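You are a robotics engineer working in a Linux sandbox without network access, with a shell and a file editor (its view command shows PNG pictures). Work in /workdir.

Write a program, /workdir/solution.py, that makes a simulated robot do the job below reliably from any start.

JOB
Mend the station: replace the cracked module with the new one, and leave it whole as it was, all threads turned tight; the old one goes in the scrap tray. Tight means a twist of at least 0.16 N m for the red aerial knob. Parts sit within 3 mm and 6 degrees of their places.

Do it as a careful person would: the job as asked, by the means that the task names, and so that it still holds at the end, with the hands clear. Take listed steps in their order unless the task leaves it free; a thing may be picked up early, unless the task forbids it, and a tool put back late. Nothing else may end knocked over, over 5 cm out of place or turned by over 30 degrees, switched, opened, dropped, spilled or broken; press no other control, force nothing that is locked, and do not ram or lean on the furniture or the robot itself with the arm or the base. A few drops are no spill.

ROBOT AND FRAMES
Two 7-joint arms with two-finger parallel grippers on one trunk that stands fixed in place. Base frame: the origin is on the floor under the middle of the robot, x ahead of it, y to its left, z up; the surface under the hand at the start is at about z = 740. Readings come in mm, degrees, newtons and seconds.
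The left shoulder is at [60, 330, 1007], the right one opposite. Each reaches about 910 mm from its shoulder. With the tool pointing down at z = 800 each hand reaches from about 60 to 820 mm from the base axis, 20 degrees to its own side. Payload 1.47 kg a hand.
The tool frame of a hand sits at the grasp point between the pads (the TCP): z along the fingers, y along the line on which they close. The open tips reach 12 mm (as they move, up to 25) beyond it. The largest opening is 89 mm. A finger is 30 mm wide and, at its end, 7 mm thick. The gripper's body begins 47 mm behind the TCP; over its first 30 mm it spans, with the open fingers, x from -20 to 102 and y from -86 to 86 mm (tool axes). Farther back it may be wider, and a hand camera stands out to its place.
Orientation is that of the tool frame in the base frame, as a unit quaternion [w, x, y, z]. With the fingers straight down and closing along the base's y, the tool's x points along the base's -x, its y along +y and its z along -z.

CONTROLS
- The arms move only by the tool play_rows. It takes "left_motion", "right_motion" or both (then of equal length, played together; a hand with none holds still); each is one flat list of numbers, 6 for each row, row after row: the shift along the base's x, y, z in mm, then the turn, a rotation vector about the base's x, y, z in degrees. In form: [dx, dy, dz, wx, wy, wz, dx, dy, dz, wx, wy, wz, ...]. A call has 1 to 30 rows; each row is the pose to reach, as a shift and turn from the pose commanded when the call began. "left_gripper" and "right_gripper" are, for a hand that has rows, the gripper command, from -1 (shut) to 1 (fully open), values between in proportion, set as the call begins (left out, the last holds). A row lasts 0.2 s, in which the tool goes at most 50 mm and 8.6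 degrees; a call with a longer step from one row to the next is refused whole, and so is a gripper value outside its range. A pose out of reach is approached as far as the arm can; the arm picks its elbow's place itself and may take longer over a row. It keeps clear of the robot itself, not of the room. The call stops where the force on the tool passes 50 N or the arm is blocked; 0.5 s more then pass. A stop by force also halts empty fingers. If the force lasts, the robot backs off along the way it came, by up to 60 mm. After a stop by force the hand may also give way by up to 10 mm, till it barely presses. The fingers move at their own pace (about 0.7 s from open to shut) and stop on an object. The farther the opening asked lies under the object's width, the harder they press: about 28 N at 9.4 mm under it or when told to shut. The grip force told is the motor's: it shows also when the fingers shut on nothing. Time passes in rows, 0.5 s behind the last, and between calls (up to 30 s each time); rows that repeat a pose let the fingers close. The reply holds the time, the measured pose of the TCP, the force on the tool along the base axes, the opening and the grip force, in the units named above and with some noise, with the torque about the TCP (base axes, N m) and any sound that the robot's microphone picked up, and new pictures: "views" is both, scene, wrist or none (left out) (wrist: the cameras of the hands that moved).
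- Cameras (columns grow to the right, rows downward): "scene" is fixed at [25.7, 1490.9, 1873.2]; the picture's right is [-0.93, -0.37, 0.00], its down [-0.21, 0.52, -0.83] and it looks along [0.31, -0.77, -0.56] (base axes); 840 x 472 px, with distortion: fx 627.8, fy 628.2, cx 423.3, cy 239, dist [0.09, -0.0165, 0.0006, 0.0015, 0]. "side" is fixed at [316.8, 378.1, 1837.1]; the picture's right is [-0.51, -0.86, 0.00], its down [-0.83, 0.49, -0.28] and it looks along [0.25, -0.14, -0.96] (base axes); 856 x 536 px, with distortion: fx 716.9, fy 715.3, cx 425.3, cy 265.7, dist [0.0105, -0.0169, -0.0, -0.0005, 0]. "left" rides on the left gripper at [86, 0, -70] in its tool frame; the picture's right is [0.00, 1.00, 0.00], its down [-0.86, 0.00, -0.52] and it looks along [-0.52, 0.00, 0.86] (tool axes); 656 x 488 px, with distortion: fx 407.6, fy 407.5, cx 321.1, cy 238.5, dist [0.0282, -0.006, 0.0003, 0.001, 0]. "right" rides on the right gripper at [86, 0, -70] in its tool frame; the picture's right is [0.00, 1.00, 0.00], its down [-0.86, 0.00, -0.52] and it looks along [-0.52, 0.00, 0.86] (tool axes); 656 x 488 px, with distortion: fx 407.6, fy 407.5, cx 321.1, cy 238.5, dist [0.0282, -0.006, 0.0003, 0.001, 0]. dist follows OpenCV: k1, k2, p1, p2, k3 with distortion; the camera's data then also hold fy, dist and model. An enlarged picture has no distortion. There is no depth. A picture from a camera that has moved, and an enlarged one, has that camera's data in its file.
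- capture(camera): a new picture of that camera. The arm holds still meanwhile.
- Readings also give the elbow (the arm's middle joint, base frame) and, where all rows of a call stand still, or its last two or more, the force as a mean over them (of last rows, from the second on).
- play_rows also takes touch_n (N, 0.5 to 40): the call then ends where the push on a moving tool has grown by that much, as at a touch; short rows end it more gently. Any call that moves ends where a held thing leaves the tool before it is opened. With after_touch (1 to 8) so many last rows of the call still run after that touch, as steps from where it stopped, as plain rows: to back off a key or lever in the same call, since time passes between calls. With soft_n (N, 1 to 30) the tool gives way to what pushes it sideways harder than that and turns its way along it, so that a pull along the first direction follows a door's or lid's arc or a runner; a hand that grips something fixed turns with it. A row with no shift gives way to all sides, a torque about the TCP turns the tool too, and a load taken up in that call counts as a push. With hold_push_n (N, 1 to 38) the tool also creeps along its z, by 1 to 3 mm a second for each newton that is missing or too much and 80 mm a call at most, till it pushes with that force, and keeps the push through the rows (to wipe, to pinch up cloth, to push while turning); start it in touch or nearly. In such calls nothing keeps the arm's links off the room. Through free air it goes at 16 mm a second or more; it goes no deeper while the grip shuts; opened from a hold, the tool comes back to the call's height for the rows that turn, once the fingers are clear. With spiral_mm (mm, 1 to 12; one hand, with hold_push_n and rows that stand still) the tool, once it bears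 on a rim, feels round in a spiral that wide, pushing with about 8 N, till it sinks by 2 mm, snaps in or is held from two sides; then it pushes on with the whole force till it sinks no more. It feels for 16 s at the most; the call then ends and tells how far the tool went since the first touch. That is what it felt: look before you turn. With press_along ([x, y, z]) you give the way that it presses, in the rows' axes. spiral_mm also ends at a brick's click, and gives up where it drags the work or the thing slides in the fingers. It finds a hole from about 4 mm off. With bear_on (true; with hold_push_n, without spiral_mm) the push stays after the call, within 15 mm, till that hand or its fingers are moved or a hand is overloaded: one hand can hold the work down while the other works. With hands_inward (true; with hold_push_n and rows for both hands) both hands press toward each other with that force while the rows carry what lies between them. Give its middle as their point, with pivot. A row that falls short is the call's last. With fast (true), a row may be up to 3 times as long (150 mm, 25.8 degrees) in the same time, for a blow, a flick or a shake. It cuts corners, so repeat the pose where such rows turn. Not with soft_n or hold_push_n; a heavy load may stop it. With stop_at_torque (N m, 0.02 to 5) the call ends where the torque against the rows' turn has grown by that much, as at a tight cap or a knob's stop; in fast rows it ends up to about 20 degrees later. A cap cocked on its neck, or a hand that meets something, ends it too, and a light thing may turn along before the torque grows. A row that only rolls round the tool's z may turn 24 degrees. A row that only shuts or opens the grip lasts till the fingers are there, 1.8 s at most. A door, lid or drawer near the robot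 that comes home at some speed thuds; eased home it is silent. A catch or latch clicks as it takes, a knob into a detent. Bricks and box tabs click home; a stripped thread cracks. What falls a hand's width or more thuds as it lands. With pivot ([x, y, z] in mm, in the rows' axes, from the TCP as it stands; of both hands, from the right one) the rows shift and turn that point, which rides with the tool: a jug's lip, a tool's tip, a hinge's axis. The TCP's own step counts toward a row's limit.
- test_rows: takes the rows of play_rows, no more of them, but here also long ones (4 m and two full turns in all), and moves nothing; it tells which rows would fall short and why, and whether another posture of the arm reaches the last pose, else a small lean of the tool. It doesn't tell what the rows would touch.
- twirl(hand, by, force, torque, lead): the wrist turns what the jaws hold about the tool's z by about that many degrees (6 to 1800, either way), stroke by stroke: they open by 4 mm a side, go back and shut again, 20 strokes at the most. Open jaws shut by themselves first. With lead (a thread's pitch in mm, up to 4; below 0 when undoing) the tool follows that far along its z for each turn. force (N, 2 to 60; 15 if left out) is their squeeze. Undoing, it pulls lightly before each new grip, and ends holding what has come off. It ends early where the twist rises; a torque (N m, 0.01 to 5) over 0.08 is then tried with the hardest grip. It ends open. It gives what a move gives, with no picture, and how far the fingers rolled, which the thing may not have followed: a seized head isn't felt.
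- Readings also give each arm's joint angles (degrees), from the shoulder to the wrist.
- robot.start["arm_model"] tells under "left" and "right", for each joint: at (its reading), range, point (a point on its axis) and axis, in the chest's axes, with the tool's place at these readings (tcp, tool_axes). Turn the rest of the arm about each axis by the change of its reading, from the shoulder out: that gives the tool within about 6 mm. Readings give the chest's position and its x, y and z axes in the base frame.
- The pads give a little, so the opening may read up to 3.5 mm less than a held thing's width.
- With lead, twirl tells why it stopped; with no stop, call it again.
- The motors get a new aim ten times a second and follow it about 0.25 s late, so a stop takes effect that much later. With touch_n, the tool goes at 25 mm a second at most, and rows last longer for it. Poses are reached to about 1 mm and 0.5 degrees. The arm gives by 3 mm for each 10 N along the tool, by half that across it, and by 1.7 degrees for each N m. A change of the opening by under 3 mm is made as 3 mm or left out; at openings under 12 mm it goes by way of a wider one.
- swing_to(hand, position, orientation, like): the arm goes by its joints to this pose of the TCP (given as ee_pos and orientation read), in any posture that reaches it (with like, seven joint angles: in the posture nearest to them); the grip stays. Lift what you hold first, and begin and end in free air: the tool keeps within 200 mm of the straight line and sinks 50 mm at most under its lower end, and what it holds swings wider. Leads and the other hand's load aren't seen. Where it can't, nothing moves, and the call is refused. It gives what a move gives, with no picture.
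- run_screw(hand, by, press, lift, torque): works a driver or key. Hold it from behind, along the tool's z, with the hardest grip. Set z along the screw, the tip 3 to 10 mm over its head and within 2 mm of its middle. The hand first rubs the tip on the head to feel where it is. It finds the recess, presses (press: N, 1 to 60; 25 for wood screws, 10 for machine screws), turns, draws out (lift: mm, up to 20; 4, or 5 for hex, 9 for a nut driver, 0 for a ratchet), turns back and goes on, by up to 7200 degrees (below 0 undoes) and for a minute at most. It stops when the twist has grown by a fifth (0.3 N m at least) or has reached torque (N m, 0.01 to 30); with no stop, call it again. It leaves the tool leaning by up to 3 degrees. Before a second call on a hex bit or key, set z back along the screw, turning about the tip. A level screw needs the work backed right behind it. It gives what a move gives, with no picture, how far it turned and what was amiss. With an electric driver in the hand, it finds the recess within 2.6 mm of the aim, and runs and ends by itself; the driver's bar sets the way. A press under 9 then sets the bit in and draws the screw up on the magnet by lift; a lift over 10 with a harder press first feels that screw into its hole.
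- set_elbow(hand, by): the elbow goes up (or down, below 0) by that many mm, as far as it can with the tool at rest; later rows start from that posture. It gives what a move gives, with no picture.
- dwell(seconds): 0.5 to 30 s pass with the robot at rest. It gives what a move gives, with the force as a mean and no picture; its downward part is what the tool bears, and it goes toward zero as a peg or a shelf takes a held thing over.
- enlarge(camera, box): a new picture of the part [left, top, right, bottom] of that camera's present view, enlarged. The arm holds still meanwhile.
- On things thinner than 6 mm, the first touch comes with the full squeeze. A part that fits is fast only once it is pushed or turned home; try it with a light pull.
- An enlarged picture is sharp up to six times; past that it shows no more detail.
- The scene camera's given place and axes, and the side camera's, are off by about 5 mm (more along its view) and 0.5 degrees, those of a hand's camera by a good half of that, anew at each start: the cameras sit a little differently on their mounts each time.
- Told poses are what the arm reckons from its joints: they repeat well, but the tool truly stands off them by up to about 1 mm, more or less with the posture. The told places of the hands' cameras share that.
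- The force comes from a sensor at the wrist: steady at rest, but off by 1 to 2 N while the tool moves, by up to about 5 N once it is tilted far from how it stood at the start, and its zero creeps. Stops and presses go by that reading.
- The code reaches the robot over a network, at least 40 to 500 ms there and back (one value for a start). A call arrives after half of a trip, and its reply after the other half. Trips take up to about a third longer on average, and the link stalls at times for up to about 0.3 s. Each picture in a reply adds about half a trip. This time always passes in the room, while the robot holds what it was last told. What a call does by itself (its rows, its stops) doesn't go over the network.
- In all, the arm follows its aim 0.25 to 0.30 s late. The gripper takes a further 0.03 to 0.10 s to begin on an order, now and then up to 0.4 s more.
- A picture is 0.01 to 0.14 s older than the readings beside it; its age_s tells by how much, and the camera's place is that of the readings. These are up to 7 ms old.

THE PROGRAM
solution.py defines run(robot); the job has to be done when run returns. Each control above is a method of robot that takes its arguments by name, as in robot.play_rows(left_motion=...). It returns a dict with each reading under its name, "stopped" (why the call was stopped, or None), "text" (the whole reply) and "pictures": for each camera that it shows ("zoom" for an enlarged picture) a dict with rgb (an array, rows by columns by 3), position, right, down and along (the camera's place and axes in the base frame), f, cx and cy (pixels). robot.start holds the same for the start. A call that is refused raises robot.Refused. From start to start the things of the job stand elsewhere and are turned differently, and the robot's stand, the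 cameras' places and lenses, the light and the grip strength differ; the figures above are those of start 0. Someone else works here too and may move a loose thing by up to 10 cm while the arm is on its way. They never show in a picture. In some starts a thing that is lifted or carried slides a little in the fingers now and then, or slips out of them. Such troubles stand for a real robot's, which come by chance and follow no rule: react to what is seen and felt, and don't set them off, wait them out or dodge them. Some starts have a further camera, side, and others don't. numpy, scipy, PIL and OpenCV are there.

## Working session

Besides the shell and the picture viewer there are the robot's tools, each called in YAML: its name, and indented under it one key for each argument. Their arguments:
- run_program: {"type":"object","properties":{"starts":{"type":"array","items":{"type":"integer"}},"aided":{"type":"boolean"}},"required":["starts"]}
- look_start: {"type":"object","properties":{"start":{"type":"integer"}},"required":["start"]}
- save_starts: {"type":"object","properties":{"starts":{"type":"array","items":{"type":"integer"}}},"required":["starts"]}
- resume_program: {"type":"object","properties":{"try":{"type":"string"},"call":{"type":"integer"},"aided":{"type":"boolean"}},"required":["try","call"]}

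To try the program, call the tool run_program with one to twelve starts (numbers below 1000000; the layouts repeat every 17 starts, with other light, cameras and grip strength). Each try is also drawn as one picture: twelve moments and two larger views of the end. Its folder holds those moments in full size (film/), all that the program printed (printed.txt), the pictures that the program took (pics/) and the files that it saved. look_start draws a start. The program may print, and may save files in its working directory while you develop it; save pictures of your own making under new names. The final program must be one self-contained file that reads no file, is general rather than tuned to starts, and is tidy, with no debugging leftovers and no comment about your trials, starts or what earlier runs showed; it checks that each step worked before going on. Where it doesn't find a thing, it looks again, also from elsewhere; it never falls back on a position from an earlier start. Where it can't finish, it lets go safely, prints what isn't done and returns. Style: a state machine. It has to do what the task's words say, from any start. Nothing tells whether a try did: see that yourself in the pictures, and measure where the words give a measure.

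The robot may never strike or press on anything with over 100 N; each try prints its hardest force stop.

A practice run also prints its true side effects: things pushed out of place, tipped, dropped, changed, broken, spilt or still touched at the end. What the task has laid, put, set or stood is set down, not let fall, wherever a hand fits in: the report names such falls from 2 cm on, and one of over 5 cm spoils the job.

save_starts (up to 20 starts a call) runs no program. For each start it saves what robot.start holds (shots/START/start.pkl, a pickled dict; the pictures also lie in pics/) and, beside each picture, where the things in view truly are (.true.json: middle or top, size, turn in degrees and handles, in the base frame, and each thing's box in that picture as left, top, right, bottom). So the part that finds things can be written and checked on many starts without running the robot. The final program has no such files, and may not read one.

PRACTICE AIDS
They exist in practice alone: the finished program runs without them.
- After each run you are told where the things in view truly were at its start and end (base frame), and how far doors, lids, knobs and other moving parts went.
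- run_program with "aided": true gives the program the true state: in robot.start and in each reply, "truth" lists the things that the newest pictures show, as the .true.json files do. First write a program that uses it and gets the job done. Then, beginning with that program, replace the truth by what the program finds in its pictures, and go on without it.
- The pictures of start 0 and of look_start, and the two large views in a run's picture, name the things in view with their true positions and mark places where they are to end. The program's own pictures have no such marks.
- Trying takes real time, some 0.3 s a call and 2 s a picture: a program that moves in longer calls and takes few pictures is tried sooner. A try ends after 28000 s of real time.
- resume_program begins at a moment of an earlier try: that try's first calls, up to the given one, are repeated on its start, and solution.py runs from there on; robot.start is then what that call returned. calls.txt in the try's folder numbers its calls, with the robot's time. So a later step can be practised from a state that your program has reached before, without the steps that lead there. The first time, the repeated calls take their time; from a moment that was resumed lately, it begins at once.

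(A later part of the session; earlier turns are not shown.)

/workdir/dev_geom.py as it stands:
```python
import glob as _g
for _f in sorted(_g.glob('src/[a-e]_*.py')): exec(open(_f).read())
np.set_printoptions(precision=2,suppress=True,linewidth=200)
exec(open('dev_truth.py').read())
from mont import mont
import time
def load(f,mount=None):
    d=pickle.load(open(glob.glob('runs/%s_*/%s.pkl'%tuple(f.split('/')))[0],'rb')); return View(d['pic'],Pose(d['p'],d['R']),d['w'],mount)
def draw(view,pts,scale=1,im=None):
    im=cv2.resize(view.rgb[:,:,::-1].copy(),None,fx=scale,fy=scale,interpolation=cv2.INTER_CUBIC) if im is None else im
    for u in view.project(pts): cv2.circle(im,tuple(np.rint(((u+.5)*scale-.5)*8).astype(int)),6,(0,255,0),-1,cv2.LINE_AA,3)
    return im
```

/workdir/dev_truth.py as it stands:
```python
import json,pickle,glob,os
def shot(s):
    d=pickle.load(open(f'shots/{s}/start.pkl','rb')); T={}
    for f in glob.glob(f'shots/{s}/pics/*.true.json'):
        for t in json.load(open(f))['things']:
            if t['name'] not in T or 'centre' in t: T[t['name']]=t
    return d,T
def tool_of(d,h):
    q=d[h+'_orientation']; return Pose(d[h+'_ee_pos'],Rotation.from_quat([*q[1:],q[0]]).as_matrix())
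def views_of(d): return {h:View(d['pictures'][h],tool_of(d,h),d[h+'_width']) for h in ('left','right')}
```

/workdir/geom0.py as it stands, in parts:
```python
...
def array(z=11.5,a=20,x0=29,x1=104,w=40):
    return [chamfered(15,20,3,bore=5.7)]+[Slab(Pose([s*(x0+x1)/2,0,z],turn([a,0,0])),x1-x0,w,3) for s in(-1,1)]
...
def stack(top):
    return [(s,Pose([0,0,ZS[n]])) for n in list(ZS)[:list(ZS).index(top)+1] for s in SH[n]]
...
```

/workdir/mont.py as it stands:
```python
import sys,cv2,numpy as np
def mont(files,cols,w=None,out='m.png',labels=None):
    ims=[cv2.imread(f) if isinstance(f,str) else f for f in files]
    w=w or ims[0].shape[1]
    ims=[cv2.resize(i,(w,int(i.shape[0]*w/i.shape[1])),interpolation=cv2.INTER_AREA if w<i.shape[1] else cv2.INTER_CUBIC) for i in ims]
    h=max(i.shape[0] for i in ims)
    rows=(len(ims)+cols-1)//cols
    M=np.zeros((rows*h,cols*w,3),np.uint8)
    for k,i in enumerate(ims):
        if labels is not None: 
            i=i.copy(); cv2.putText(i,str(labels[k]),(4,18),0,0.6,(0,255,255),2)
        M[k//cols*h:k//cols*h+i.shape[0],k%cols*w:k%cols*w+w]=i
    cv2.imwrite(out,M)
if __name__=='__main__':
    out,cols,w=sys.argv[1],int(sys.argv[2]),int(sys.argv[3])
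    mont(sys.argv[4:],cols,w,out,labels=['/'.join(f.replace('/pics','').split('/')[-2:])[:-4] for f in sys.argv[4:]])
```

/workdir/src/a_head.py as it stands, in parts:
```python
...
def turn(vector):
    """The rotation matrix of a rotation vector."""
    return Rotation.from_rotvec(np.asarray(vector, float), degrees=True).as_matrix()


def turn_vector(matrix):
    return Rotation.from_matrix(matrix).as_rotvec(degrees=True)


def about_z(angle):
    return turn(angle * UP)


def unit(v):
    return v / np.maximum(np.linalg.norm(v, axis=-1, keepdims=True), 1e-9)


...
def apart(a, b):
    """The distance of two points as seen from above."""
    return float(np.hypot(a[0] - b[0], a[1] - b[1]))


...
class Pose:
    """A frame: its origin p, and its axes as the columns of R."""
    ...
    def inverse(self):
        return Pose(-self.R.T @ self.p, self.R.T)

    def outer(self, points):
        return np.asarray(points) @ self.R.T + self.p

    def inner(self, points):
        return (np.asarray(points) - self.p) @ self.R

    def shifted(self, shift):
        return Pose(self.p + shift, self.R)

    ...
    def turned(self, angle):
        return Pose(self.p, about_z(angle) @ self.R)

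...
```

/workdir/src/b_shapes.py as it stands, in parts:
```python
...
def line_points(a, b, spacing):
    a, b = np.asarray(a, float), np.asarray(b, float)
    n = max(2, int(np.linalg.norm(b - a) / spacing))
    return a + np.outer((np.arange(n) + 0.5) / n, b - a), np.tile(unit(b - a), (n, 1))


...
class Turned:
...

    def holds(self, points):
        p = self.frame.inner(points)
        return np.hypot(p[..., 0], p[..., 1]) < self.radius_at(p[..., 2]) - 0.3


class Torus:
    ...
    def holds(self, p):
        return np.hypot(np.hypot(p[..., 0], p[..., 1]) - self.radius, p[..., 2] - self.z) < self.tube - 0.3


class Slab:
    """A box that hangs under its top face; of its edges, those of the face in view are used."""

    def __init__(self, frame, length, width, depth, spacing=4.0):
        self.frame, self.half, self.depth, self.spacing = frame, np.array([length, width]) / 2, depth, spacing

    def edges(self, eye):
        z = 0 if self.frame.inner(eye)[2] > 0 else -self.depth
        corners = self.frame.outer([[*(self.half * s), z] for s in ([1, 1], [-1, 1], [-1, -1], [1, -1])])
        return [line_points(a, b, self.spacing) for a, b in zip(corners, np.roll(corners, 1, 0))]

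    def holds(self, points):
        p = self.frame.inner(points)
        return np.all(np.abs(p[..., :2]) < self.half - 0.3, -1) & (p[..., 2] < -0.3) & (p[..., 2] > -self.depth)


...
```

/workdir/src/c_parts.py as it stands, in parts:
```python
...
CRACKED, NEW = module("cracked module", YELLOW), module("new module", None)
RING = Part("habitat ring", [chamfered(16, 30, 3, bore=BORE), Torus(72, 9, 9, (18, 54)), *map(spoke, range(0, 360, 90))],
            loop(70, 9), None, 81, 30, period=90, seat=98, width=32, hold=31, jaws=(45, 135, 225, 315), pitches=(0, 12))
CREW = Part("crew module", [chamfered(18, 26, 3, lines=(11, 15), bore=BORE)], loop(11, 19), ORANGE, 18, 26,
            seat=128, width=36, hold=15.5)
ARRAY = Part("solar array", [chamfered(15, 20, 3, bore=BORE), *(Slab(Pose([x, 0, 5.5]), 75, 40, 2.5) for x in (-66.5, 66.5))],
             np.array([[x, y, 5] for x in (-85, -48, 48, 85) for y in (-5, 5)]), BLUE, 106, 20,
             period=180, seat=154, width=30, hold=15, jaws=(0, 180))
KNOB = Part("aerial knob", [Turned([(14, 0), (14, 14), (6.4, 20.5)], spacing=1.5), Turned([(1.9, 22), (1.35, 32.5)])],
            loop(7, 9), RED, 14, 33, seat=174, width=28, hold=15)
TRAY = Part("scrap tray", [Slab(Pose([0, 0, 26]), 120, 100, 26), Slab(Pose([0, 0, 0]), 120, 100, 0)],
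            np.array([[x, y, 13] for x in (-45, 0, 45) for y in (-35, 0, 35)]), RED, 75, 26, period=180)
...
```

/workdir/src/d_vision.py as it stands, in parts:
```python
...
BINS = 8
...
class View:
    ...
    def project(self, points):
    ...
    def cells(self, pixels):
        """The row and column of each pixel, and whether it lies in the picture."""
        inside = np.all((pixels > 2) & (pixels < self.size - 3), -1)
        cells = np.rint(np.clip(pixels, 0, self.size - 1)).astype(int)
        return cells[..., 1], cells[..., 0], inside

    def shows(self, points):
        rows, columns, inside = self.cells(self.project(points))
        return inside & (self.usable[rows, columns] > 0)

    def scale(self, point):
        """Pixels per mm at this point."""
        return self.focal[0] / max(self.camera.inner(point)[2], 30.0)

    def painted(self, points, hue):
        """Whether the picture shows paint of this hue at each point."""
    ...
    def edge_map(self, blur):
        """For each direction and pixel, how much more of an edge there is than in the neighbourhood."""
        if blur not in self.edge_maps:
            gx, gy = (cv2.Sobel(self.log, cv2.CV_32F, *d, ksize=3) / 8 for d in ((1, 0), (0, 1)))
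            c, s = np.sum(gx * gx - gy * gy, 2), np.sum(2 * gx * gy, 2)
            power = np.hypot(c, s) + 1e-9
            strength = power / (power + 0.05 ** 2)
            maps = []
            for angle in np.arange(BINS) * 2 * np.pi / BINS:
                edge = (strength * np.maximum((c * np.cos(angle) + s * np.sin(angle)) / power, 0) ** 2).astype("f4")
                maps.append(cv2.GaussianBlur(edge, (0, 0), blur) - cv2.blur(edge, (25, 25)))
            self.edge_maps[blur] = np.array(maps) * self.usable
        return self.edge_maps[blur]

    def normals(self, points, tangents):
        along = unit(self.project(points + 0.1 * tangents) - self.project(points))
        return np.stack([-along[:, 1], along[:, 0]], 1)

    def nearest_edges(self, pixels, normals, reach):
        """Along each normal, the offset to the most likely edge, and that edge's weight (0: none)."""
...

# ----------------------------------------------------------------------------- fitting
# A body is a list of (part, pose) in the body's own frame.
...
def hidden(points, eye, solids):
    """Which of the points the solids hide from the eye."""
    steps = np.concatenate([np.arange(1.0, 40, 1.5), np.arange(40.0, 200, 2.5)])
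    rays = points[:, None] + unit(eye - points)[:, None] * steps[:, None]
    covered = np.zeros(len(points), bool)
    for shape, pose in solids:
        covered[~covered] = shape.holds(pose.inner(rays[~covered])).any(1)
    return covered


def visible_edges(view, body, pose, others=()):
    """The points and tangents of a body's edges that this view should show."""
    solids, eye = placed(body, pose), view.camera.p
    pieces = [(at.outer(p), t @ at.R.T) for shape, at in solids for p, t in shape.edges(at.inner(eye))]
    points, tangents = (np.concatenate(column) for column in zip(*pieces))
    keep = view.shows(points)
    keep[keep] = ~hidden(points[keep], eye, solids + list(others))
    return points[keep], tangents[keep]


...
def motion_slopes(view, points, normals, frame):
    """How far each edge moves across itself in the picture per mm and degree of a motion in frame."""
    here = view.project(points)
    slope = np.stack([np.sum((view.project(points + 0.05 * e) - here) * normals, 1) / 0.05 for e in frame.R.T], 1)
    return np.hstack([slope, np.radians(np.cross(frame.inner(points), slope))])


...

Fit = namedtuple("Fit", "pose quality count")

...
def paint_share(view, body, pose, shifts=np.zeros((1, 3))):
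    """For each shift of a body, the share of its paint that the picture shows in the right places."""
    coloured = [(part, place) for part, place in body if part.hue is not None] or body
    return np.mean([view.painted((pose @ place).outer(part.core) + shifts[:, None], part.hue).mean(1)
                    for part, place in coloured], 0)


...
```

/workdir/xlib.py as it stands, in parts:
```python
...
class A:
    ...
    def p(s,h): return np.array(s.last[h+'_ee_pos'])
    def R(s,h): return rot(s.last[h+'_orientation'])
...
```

View /workdir/v/a.png

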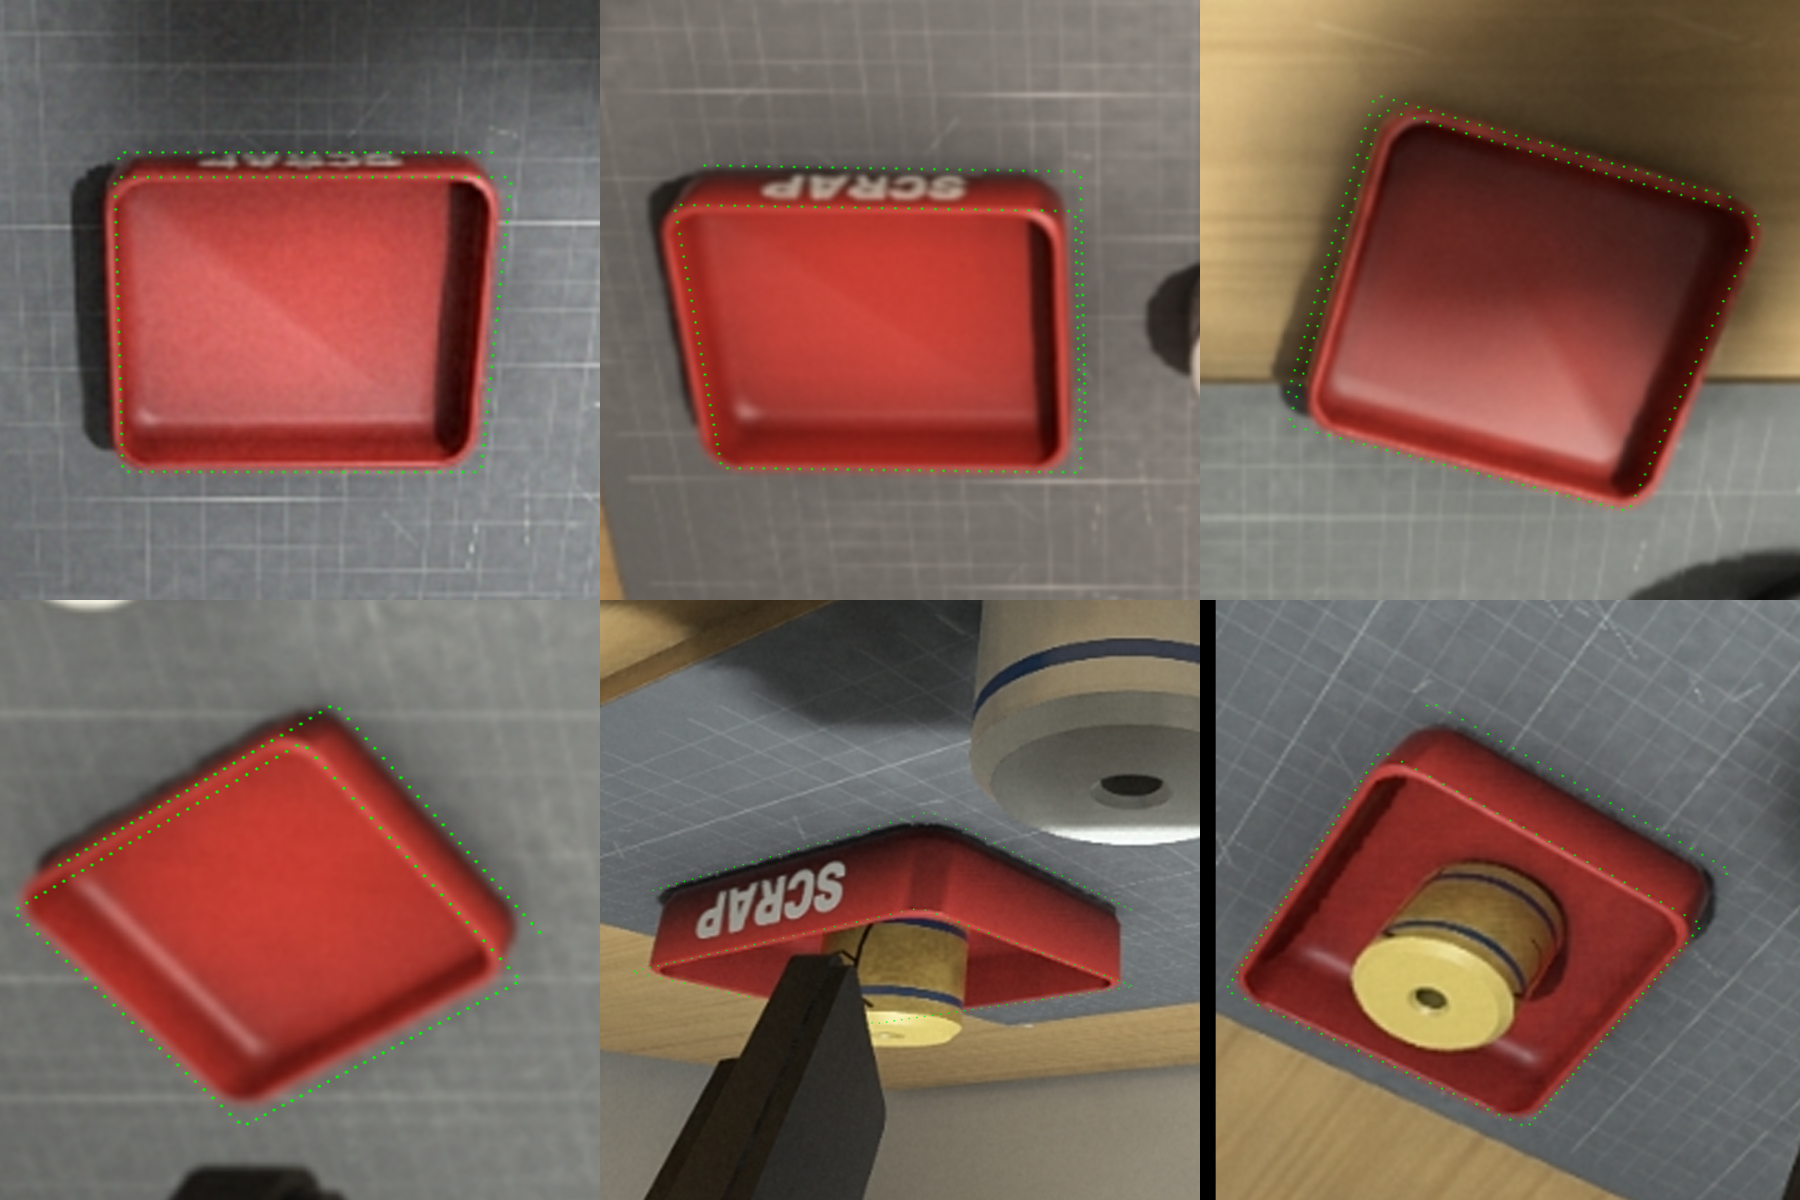

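```bash
cd /workdir; python3 - <<'E'
s=open('src/b_shapes.py').read()
old=s[s.index("class Slab:"):s.index("    def holds(self, points):\n        p = self.frame.inner(points)\n        return np.all")]
new='''class Slab:
    """A box that hangs under its top face; of its edges, those of the face in view are used."""

    def __init__(self, middle, length, width, depth, corner=0.0, spacing=4.0):
        self.frame, self.half, self.depth = Pose(middle), np.array([length, width]) / 2, depth
        self.corner, self.spacing = corner, spacing

    def edges(self, eye):
        z = 0 if self.frame.inner(eye)[2] > 0 else -self.depth
        corners = self.frame.outer([[*(self.half * s), z] for s in ([1, 1], [-1, 1], [-1, -1], [1, -1])])
        return [line_points(a + self.corner * unit(b - a), b - self.corner * unit(b - a), self.spacing)
                for a, b in zip(corners, np.roll(corners, 1, 0))]

'''
s=s.replace(old,new); open('src/b_shapes.py','w').write(s)
s=open('src/c_parts.py').read()
s=s.replace("Slab(Pose([x, 0, 5.5]), 75, 40, 2.5)","Slab([x, 0, 5.5], 75, 40, 2.5)").replace("[Slab(Pose([0, 0, 26]), 120, 100, 26), Slab(Pose([0, 0, 0]), 120, 100, 0)]","[Slab([0, 0, 26], 120, 100, 22, corner=10), Slab([0, 0, 1], 116, 96, 0, corner=10)]")
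open('src/c_parts.py','w').write(s)
s=open('src/d_vision.py').read()
s=s[:s.index("# ----------------------------------------------------------------------------- fitting")]
s=s.replace("cv2.blur(edge, (25, 25)))","cv2.blur(edge, (int(6 * blur) + 13,) * 2))")
s=s.replace('''    def normals(self, points, tangents):''','''    def edge_scores(self, points, tangents, moved, blur):
        """How well edges lie on those of the picture, for each of many moved copies of their points."""
        normals = self.normals(points, tangents)
        bins = np.rint(np.arctan2(normals[:, 1], normals[:, 0]) * BINS / np.pi).astype(int) % BINS
        rows, columns, inside = self.cells(self.project(moved))
        return np.mean(self.edge_map(blur)[bins, rows, columns] * inside, 1)

    def normals(self, points, tangents):''')
open('src/d_vision.py','w').write(s)
E
cat > src/e_fitting.py <<'E'
# ----------------------------------------------------------------------------- finding things
# A body is a list of (part, pose) in the body's own frame.  A doubt is six numbers: how far the
# body may be shifted along, and turned about, each of three axes.

Fit = namedtuple("Fit", "pose quality")


def alone(part):
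    return [(part, ORIGIN)]


def placed(body, pose):
    return [(shape, pose @ place) for part, place in body for shape in part.shapes]


def hidden(points, eye, solids):
    """Which of the points the solids hide from the eye."""
    steps = np.concatenate([np.arange(1.0, 40, 1.5), np.arange(40.0, 200, 2.5)])
    rays = points[:, None] + unit(eye - points)[:, None] * steps[:, None]
    covered = np.zeros(len(points), bool)
    for shape, pose in solids:
        covered[~covered] = shape.holds(pose.inner(rays[~covered])).any(1)
    return covered


def visible_edges(view, body, pose, others=(), most=700):
    """The points and tangents of a body's edges that this view should show."""
    solids, eye = placed(body, pose), view.camera.p
    pieces = [(at.outer(p), t @ at.R.T) for shape, at in solids for p, t in shape.edges(at.inner(eye))]
    points, tangents = (np.concatenate(column) for column in zip(*pieces))
    keep = np.flatnonzero(view.shows(points))
    keep = keep[::1 + len(keep) // most]
    keep = keep[~hidden(points[keep], eye, solids + list(others))]
    return points[keep], tangents[keep]


def paint_share(view, body, pose, shifts=np.zeros((1, 3))):
    """For each shift of a body, the share of its paint that the picture shows in the right places."""
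    coloured = [(part, place) for part, place in body if part.hue is not None] or body
    return np.mean([view.painted((pose @ place).outer(part.core) + shifts[:, None], part.hue).mean(1)
                    for part, place in coloured], 0)


def shift_grid(half_x, half_y, step):
    xs, ys = (np.linspace(-half, half, 2 * int(np.ceil(half / step)) + 1) for half in (half_x, half_y))
    return np.stack(np.meshgrid(xs, ys, 0.0), -1).reshape(-1, 3)


def candidates(view, body, guess, radius, turns=(0,), others=()):
    """Rough fits of a body up to radius beside the guess, the best first and no two in one place."""
    found, grid = [], shift_grid(radius, radius, 6)
    for angle in turns:
        pose = guess.turned(angle)
        likely = grid[paint_share(view, body, pose, grid) >= 0.45]
        tiles = np.rint(likely / 80)
        for tile in np.unique(tiles, axis=0):
            inside = likely[np.all(tiles == tile, 1)]
            middle = pose.shifted((inside.min(0) + inside.max(0)) / 2)
            points, tangents = visible_edges(view, body, middle, others, most=250)
            if len(points) >= 20:
                shifts = shift_grid(*np.ptp(inside, axis=0)[:2] / 2 + 3, 2.5 / view.scale(middle.p))
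                scores = view.edge_scores(points, tangents, points + shifts[:, None], 2.0)
                best = middle.shifted(shifts[np.argmax(scores)])
                found.append(Fit(best, scores.max() * paint_share(view, body, best)[0] ** 0.5))
    found.sort(key=lambda fit: -fit.quality)
    return [fit for i, fit in enumerate(found) if all(apart(fit.pose.p, other.pose.p) > 15 for other in found[:i])]


def anneal(view, body, pose, doubt, others, axes):
    """The pose within the doubt that lays the edges best, by drawing ever closer round the good ones."""
    points, tangents = visible_edges(view, body, pose, others, most=250)
    if len(points) < 20:
        return pose
    random, pivot = np.random.default_rng(0), Pose(points.mean(0), axes)
    own, draws = pivot.inner(points), random.uniform(-1, 1, (2500, 6))
    for blur, spread in ((4.0, 0.2), (4.0, 0.12), (2.0, 0.07), (2.0, 0.04), (1.0, 0.02), (1.0, 0.0)):
        motions = draws * doubt
        moved = pivot.outer(own @ turn(-motions[:, 3:]) + motions[:, None, :3])
        best = np.argsort(-view.edge_scores(points, tangents, moved, blur))[:40]
        draws = np.clip(np.tile(draws[best], (20, 1)) + random.normal(0, spread, (800, 6)), -1, 1)
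    return pivot @ Pose(motions[best[0], :3], turn(motions[best[0], 3:])) @ pivot.inverse() @ pose


def motion_slopes(view, points, normals, frame):
    """How far each edge moves across itself in the picture per mm and degree of a motion in frame."""
    here = view.project(points)
    slope = np.stack([np.sum((view.project(points + 0.05 * e) - here) * normals, 1) / 0.05 for e in frame.R.T], 1)
    return np.hstack([slope, np.radians(np.cross(frame.inner(points), slope))])


def tukey(residuals, limit):
    return np.maximum(1 - (residuals / limit) ** 2, 0) ** 2


def refine(view, body, pose, doubt, others, axes):
    """Pull a body's edges onto the nearest ones of the picture; the quality is the share that meet one."""
    moved = np.zeros(6)
    for i, reach in enumerate((4, 3, 2, 1.5, 1.5)):
        if i % 2 == 0:
            points, tangents = visible_edges(view, body, pose, others)
            if len(points) < 20:
                return Fit(pose, 0.0)
            own_points, own_tangents = pose.inner(points), tangents @ pose.R
        points = pose.outer(own_points)
        normals = view.normals(points, own_tangents @ pose.R.T)
        offsets, strengths = view.nearest_edges(view.project(points), normals, reach)
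        slopes = motion_slopes(view, points, normals, Pose(pose.p, axes)) * doubt
        step = np.zeros(6)
        for limit in (1.6 * reach, reach, 0.8 * reach):
            weighted = slopes.T * (strengths * tukey(offsets - slopes @ step, limit))
            step = np.linalg.solve(weighted @ slopes + 8 * np.eye(6), weighted @ offsets - 8 * moved)
        moved += step
        pose = Pose(pose.p + axes @ (step * doubt)[:3], turn(axes @ (step * doubt)[3:]) @ pose.R)
    met = (strengths > 0) * tukey(offsets - slopes @ step, 1.6) * np.minimum(1.5 * strengths + 0.2, 1)
    return Fit(pose, float(met.mean()))


def fit_near(view, body, guess, doubt, others=(), axes=np.eye(3)):
    """The best fit of a body within the doubt round the guess."""
    doubt = np.array(doubt, float)
    starts = guess, anneal(view, body, guess, doubt, others, axes)
    return max((refine(view, body, start, doubt, others, axes) for start in starts), key=lambda fit: fit.quality)


def calibrate(sightings, body, mount):
    """The camera's mount and the body's place that agree best with its fits, given as (view, pose)."""
    seen = []
    for view, pose in sightings:
        points, tangents = visible_edges(view, body, pose, most=300)
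        seen.append((view, pose.inner(points), view.project(points), view.normals(points, tangents)))
    start = Pose([*np.mean([pose.p[:2] for view, pose in sightings], 0), BOARD_Z])

    def residuals(x):
        misfits = [x / [3, 3, 3, 0.3, 0.3, 0.3, 20, 20, 0.2, 0.5]]
        for view, own, pixels, normals in seen:
            view.camera = view.told @ Pose(x[:3], turn(x[3:6]))
            misses = view.project(start.shifted(x[6:9]).turned(x[9]).outer(own)) - pixels
            misfits.append(0.3 * np.sum(misses * normals, 1))
        return np.concatenate(misfits)

    x = least_squares(residuals, np.r_[mount.p, turn_vector(mount.R), np.zeros(4)], diff_step=None).x
    residuals(x)
    return Pose(x[:3], turn(x[3:6])), start.shifted(x[6:9])


E
cat > /tmp/t4.py <<'E'
exec(open('dev_geom.py').read())
M=Pose([2.55,-2.5,-1.55],turn([.25,-.14,.23]))
rs=np.random.default_rng(1)
def test(f,part,P,doubt,inhand=False,n=6):
    v=load(f,M); axes=v.tool.R if inhand else np.eye(3)
    if inhand: P=Pose(v.tool.outer([0,0,12])-[0,0,P[0]],about_z(P[1]))
    ref=fit_near(v,alone(part),P,doubt,axes=axes); out=f'{f} q{ref.quality:.2f} p{paint_share(v,alone(part),ref.pose)[0]:.1f} d={(ref.pose.p-P.p)@axes} r={turn_vector(ref.pose.R@P.R.T)@axes} |'
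    t=time.time()
    for i in range(n):
        m=rs.uniform(-.85,.85,6)*doubt; c=Pose(ref.pose.outer([0,0,part.height/2]),axes)
        G=c@Pose(m[:3],turn(m[3:]))@c.inverse()@ref.pose
        g=fit_near(v,alone(part),G,doubt,axes=axes); out+=f' {np.linalg.norm(g.pose.p-ref.pose.p):.1f}/{np.linalg.norm(turn_vector(g.pose.R@ref.pose.R.T)):.1f}({g.quality:.2f})'
    print(out,f'{(time.time()-t)/n:.1f}s',flush=True)
    return draw(v,visible_edges(v,alone(part),ref.pose)[0])
D=np.array
ims=[test('007/n0',NEW,Pose([461,126,748]),D([10,10,5,20,20,0])),
test('006/a2',ARRAY,Pose([690,499,748],about_z(-93)),D([10,10,2,0,0,10])),
test('007/r2',RING,Pose([331,299,740],about_z(-93)),D([10,10,2,0,0,10])),
test('008/knob0',KNOB,Pose([561,480,748]),D([10,10,2,0,0,0])),
test('006/c2',CREW,Pose([500,420,748]),D([10,10,2,0,0,0])),
test('007/m2',CRACKED,(19.7,0),D([8,1,8,1,12,0]),True),
test('007/n2',NEW,(19.7,0),D([8,1,8,1,12,0]),True),
test('008/ring1',RING,(31,-93),D([8,1,8,1,12,4]),True),
test('008/crew1',CREW,(15.5,0),D([8,1,8,1,12,0]),True),
test('008/array1',ARRAY,(15,-93),D([8,1,8,1,12,4]),True),
test('008/knob1',KNOB,(15,0),D([8,1,8,1,12,0]),True),
test('006/c1',CREW,(15.5,0),D([8,1,8,1,12,0]),True)]
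mont(ims,4,500,'v/a.png')
E
python3 /tmp/t4.py
```

```text
007/n0 q0.90 p0.9 d=[ 0.56  0.12 -0.02] r=[0.07 0.02 0.  ] | 0.0/0.0(0.90) 0.0/0.1(0.90) 0.0/0.0(0.90) 0.0/0.0(0.90) 0.0/0.0(0.90) 0.0/0.0(0.90) 0.2s
006/a2 q0.83 p0.2 d=[ 1.45 -0.23  0.5 ] r=[ 0.    0.   -3.13] | 0.2/0.0(0.84) 0.1/0.0(0.83) 0.0/0.0(0.83) 0.0/0.0(0.83) 0.1/0.0(0.84) 0.0/0.0(0.83) 0.2s
007/r2 q0.85 p0.9 d=[0.6  0.27 0.23] r=[0.   0.   0.42] | 0.0/0.0(0.85) 0.0/0.0(0.85) 0.0/0.0(0.85) 0.0/0.0(0.85) 0.0/0.0(0.85) 0.0/0.0(0.85) 0.2s
008/knob0 q0.66 p1.0 d=[ 1.15 -0.15 -1.01] r=[0. 0. 0.] | 0.3/0.0(0.66) 0.2/0.0(0.67) 0.2/0.0(0.67) 0.3/0.0(0.67) 0.6/0.0(0.67) 0.1/0.0(0.67) 0.1s
006/c2 q0.85 p1.0 d=[1.46 1.15 0.48] r=[0. 0. 0.] | 0.0/0.0(0.85) 0.0/0.0(0.85) 0.0/0.0(0.85) 0.2/0.0(0.85) 0.0/0.0(0.85) 0.1/0.0(0.85) 0.1s
007/m2 q0.95 p0.9 d=[ 0.95  0.11 -1.37] r=[-0.2   0.42 -0.  ] | 0.0/0.0(0.95) 0.0/0.0(0.95) 0.0/0.0(0.95) 0.0/0.1(0.95) 0.0/0.1(0.95) 0.1/0.1(0.95) 0.1s
007/n2 q0.92 p1.0 d=[ 2.81  0.83 -0.32] r=[0.07 0.63 0.  ] | 0.0/0.1(0.92) 0.0/0.1(0.92) 0.0/0.1(0.92) 0.1/0.0(0.92) 0.0/0.1(0.92) 0.1/0.2(0.92) 0.1s
008/ring1 q0.84 p0.8 d=[ 0.11  1.03 -0.41] r=[-0.17  0.09  0.13] | 0.0/0.0(0.84) 0.0/0.0(0.84) 0.0/0.0(0.84) 0.0/0.0(0.84) 0.0/0.0(0.84) 0.0/0.0(0.84) 0.2s
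008/crew1 q0.91 p1.0 d=[0.07 0.53 0.24] r=[ 0.27  0.24 -0.  ] | 0.0/0.1(0.92) 0.2/0.5(0.91) 0.0/0.1(0.91) 0.0/0.1(0.91) 0.3/0.6(0.90) 0.1/0.2(0.92) 0.1s
008/array1 q0.65 p0.2 d=[-1.96  1.69  0.22] r=[-0.39 -1.57 -0.56] | 1.0/2.0(0.50) 2.0/1.3(0.82) 2.0/1.3(0.82) 2.0/1.3(0.82) 2.0/1.3(0.82) 2.0/1.3(0.82) 0.1s
008/knob1 q0.64 p1.0 d=[-2.08  0.73  2.66] r=[ 0.23  1.5  -0.  ] | 0.1/0.1(0.63) 0.4/0.8(0.65) 0.5/1.0(0.65) 0.2/0.7(0.66) 0.3/0.8(0.65) 0.1/0.1(0.65) 0.1s
006/c1 q0.89 p1.0 d=[-0.7   1.02  0.98] r=[-0.05  0.61  0.  ] | 0.1/0.2(0.89) 0.2/0.5(0.89) 0.1/0.2(0.89) 0.1/0.2(0.89) 0.1/0.1(0.89) 0.1/0.3(0.89) 0.1s
```

View /workdir/v/a.png

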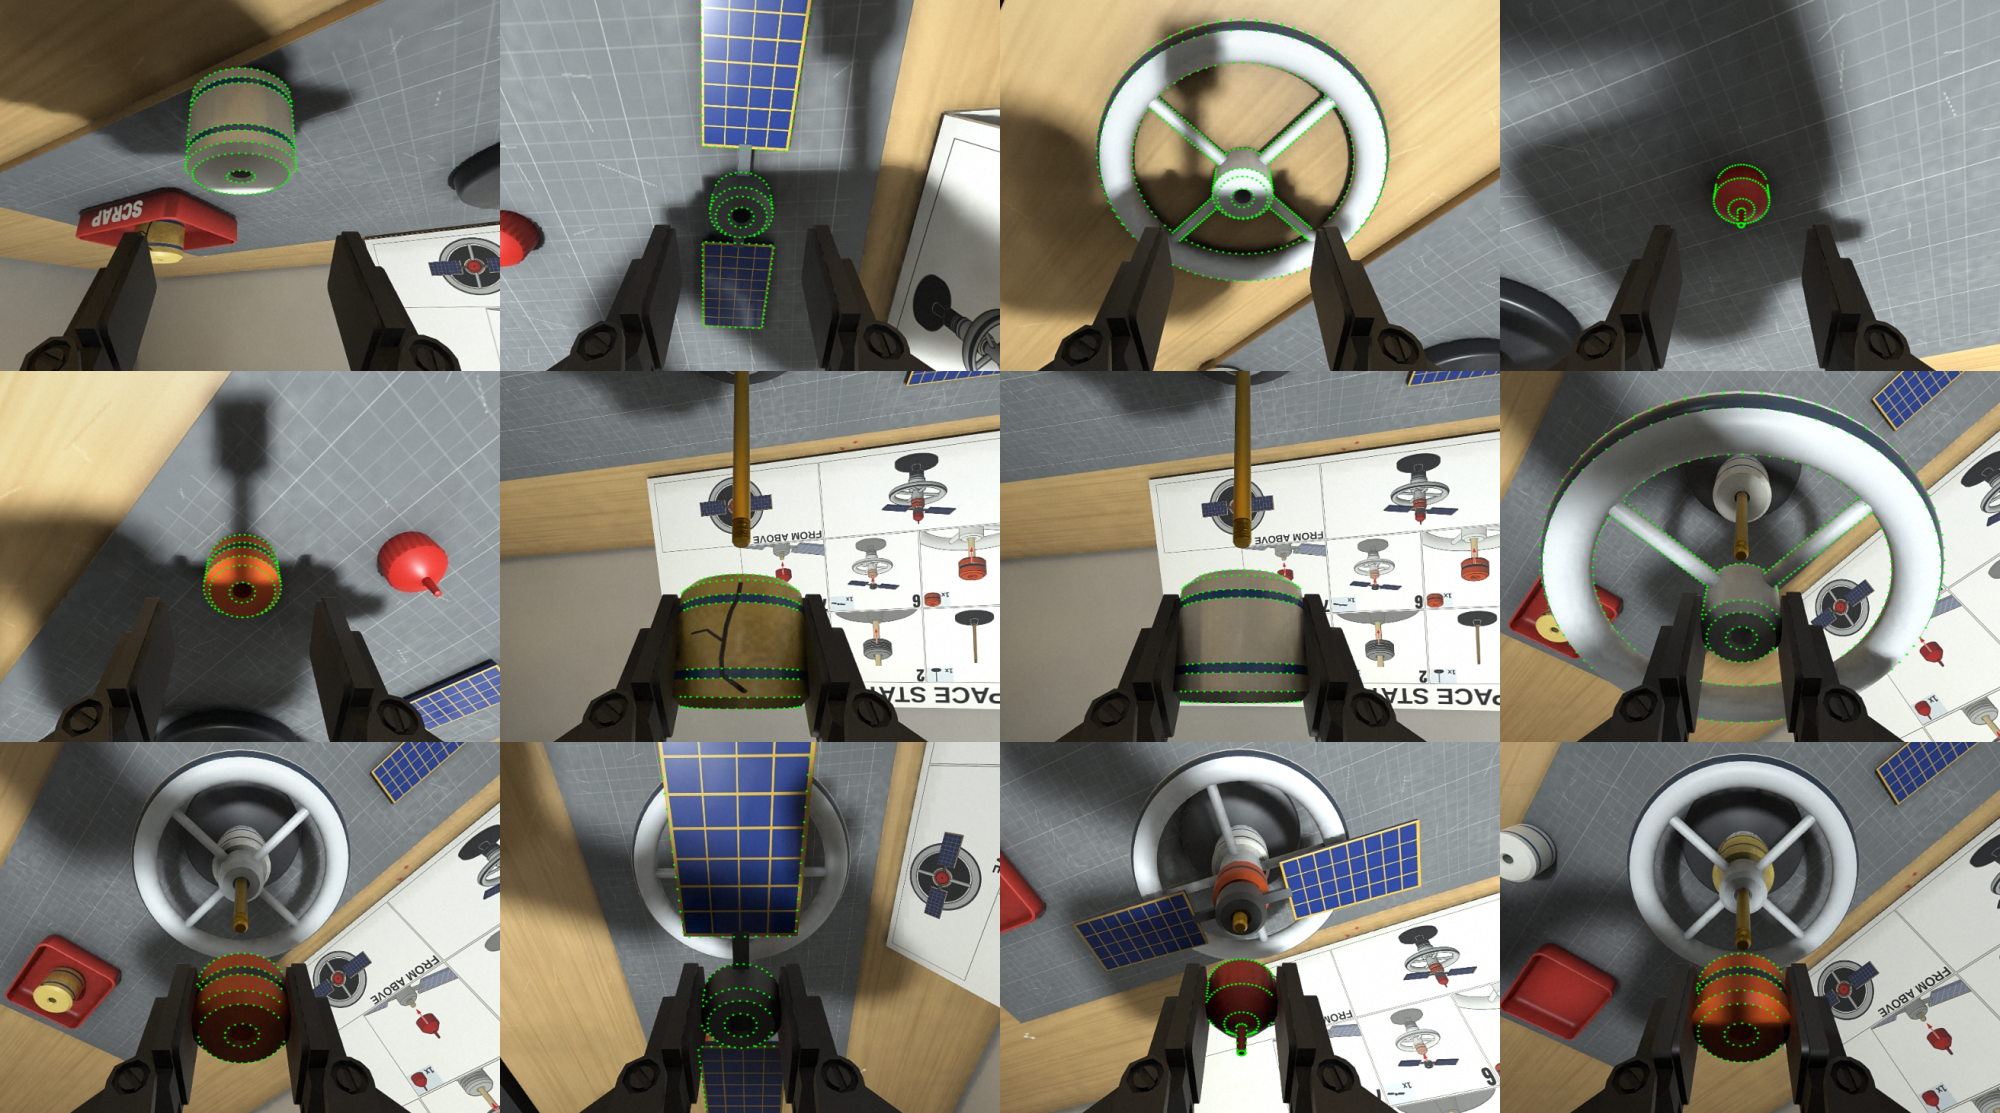

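```bash
cd /workdir; cat > /tmp/t5.py <<'E'
exec(open('dev_geom.py').read())
M=Pose([2.55,-2.5,-1.55],turn([.25,-.14,.23]))
def crop(v,im,P,r,s):
    u=(v.project(P)*s).astype(int); r=int(r*v.scale(P)*s); im=cv2.copyMakeBorder(im,r,r,r,r,cv2.BORDER_CONSTANT); return im[u[1]:u[1]+2*r,u[0]:u[0]+2*r]
ims=[]
for f,part,P,r in (('003/h1a',KNOB,Pose([615,272,922]),24),('003/k0',KNOB,Pose([615,272,922]),24),('008/knob1',KNOB,15,24),('006/a2',ARRAY,Pose([691.4,498.8,748.3],about_z(-96.1)),60),('008/array1',ARRAY,15,45),('008/array2',ARRAY,Pose([615,272,902],about_z(-93)),60)):
    v=load(f,M)
    if not isinstance(P,Pose): P=Pose(v.tool.outer([0,0.6,12])-[0,0,P],about_z(-93))
    v.rgb=(255*(v.rgb/255)**0.6).astype('u1')
    s=1 if v.focal[0]>600 else 4
    ims.append(crop(v,draw(v,visible_edges(v,alone(part),P)[0],s),P.p+[0,0,14 if part is KNOB else 3],r,s))
mont(ims,3,650,'v/a.png')
E
python3 /tmp/t5.py
```

```text
(no output)
```

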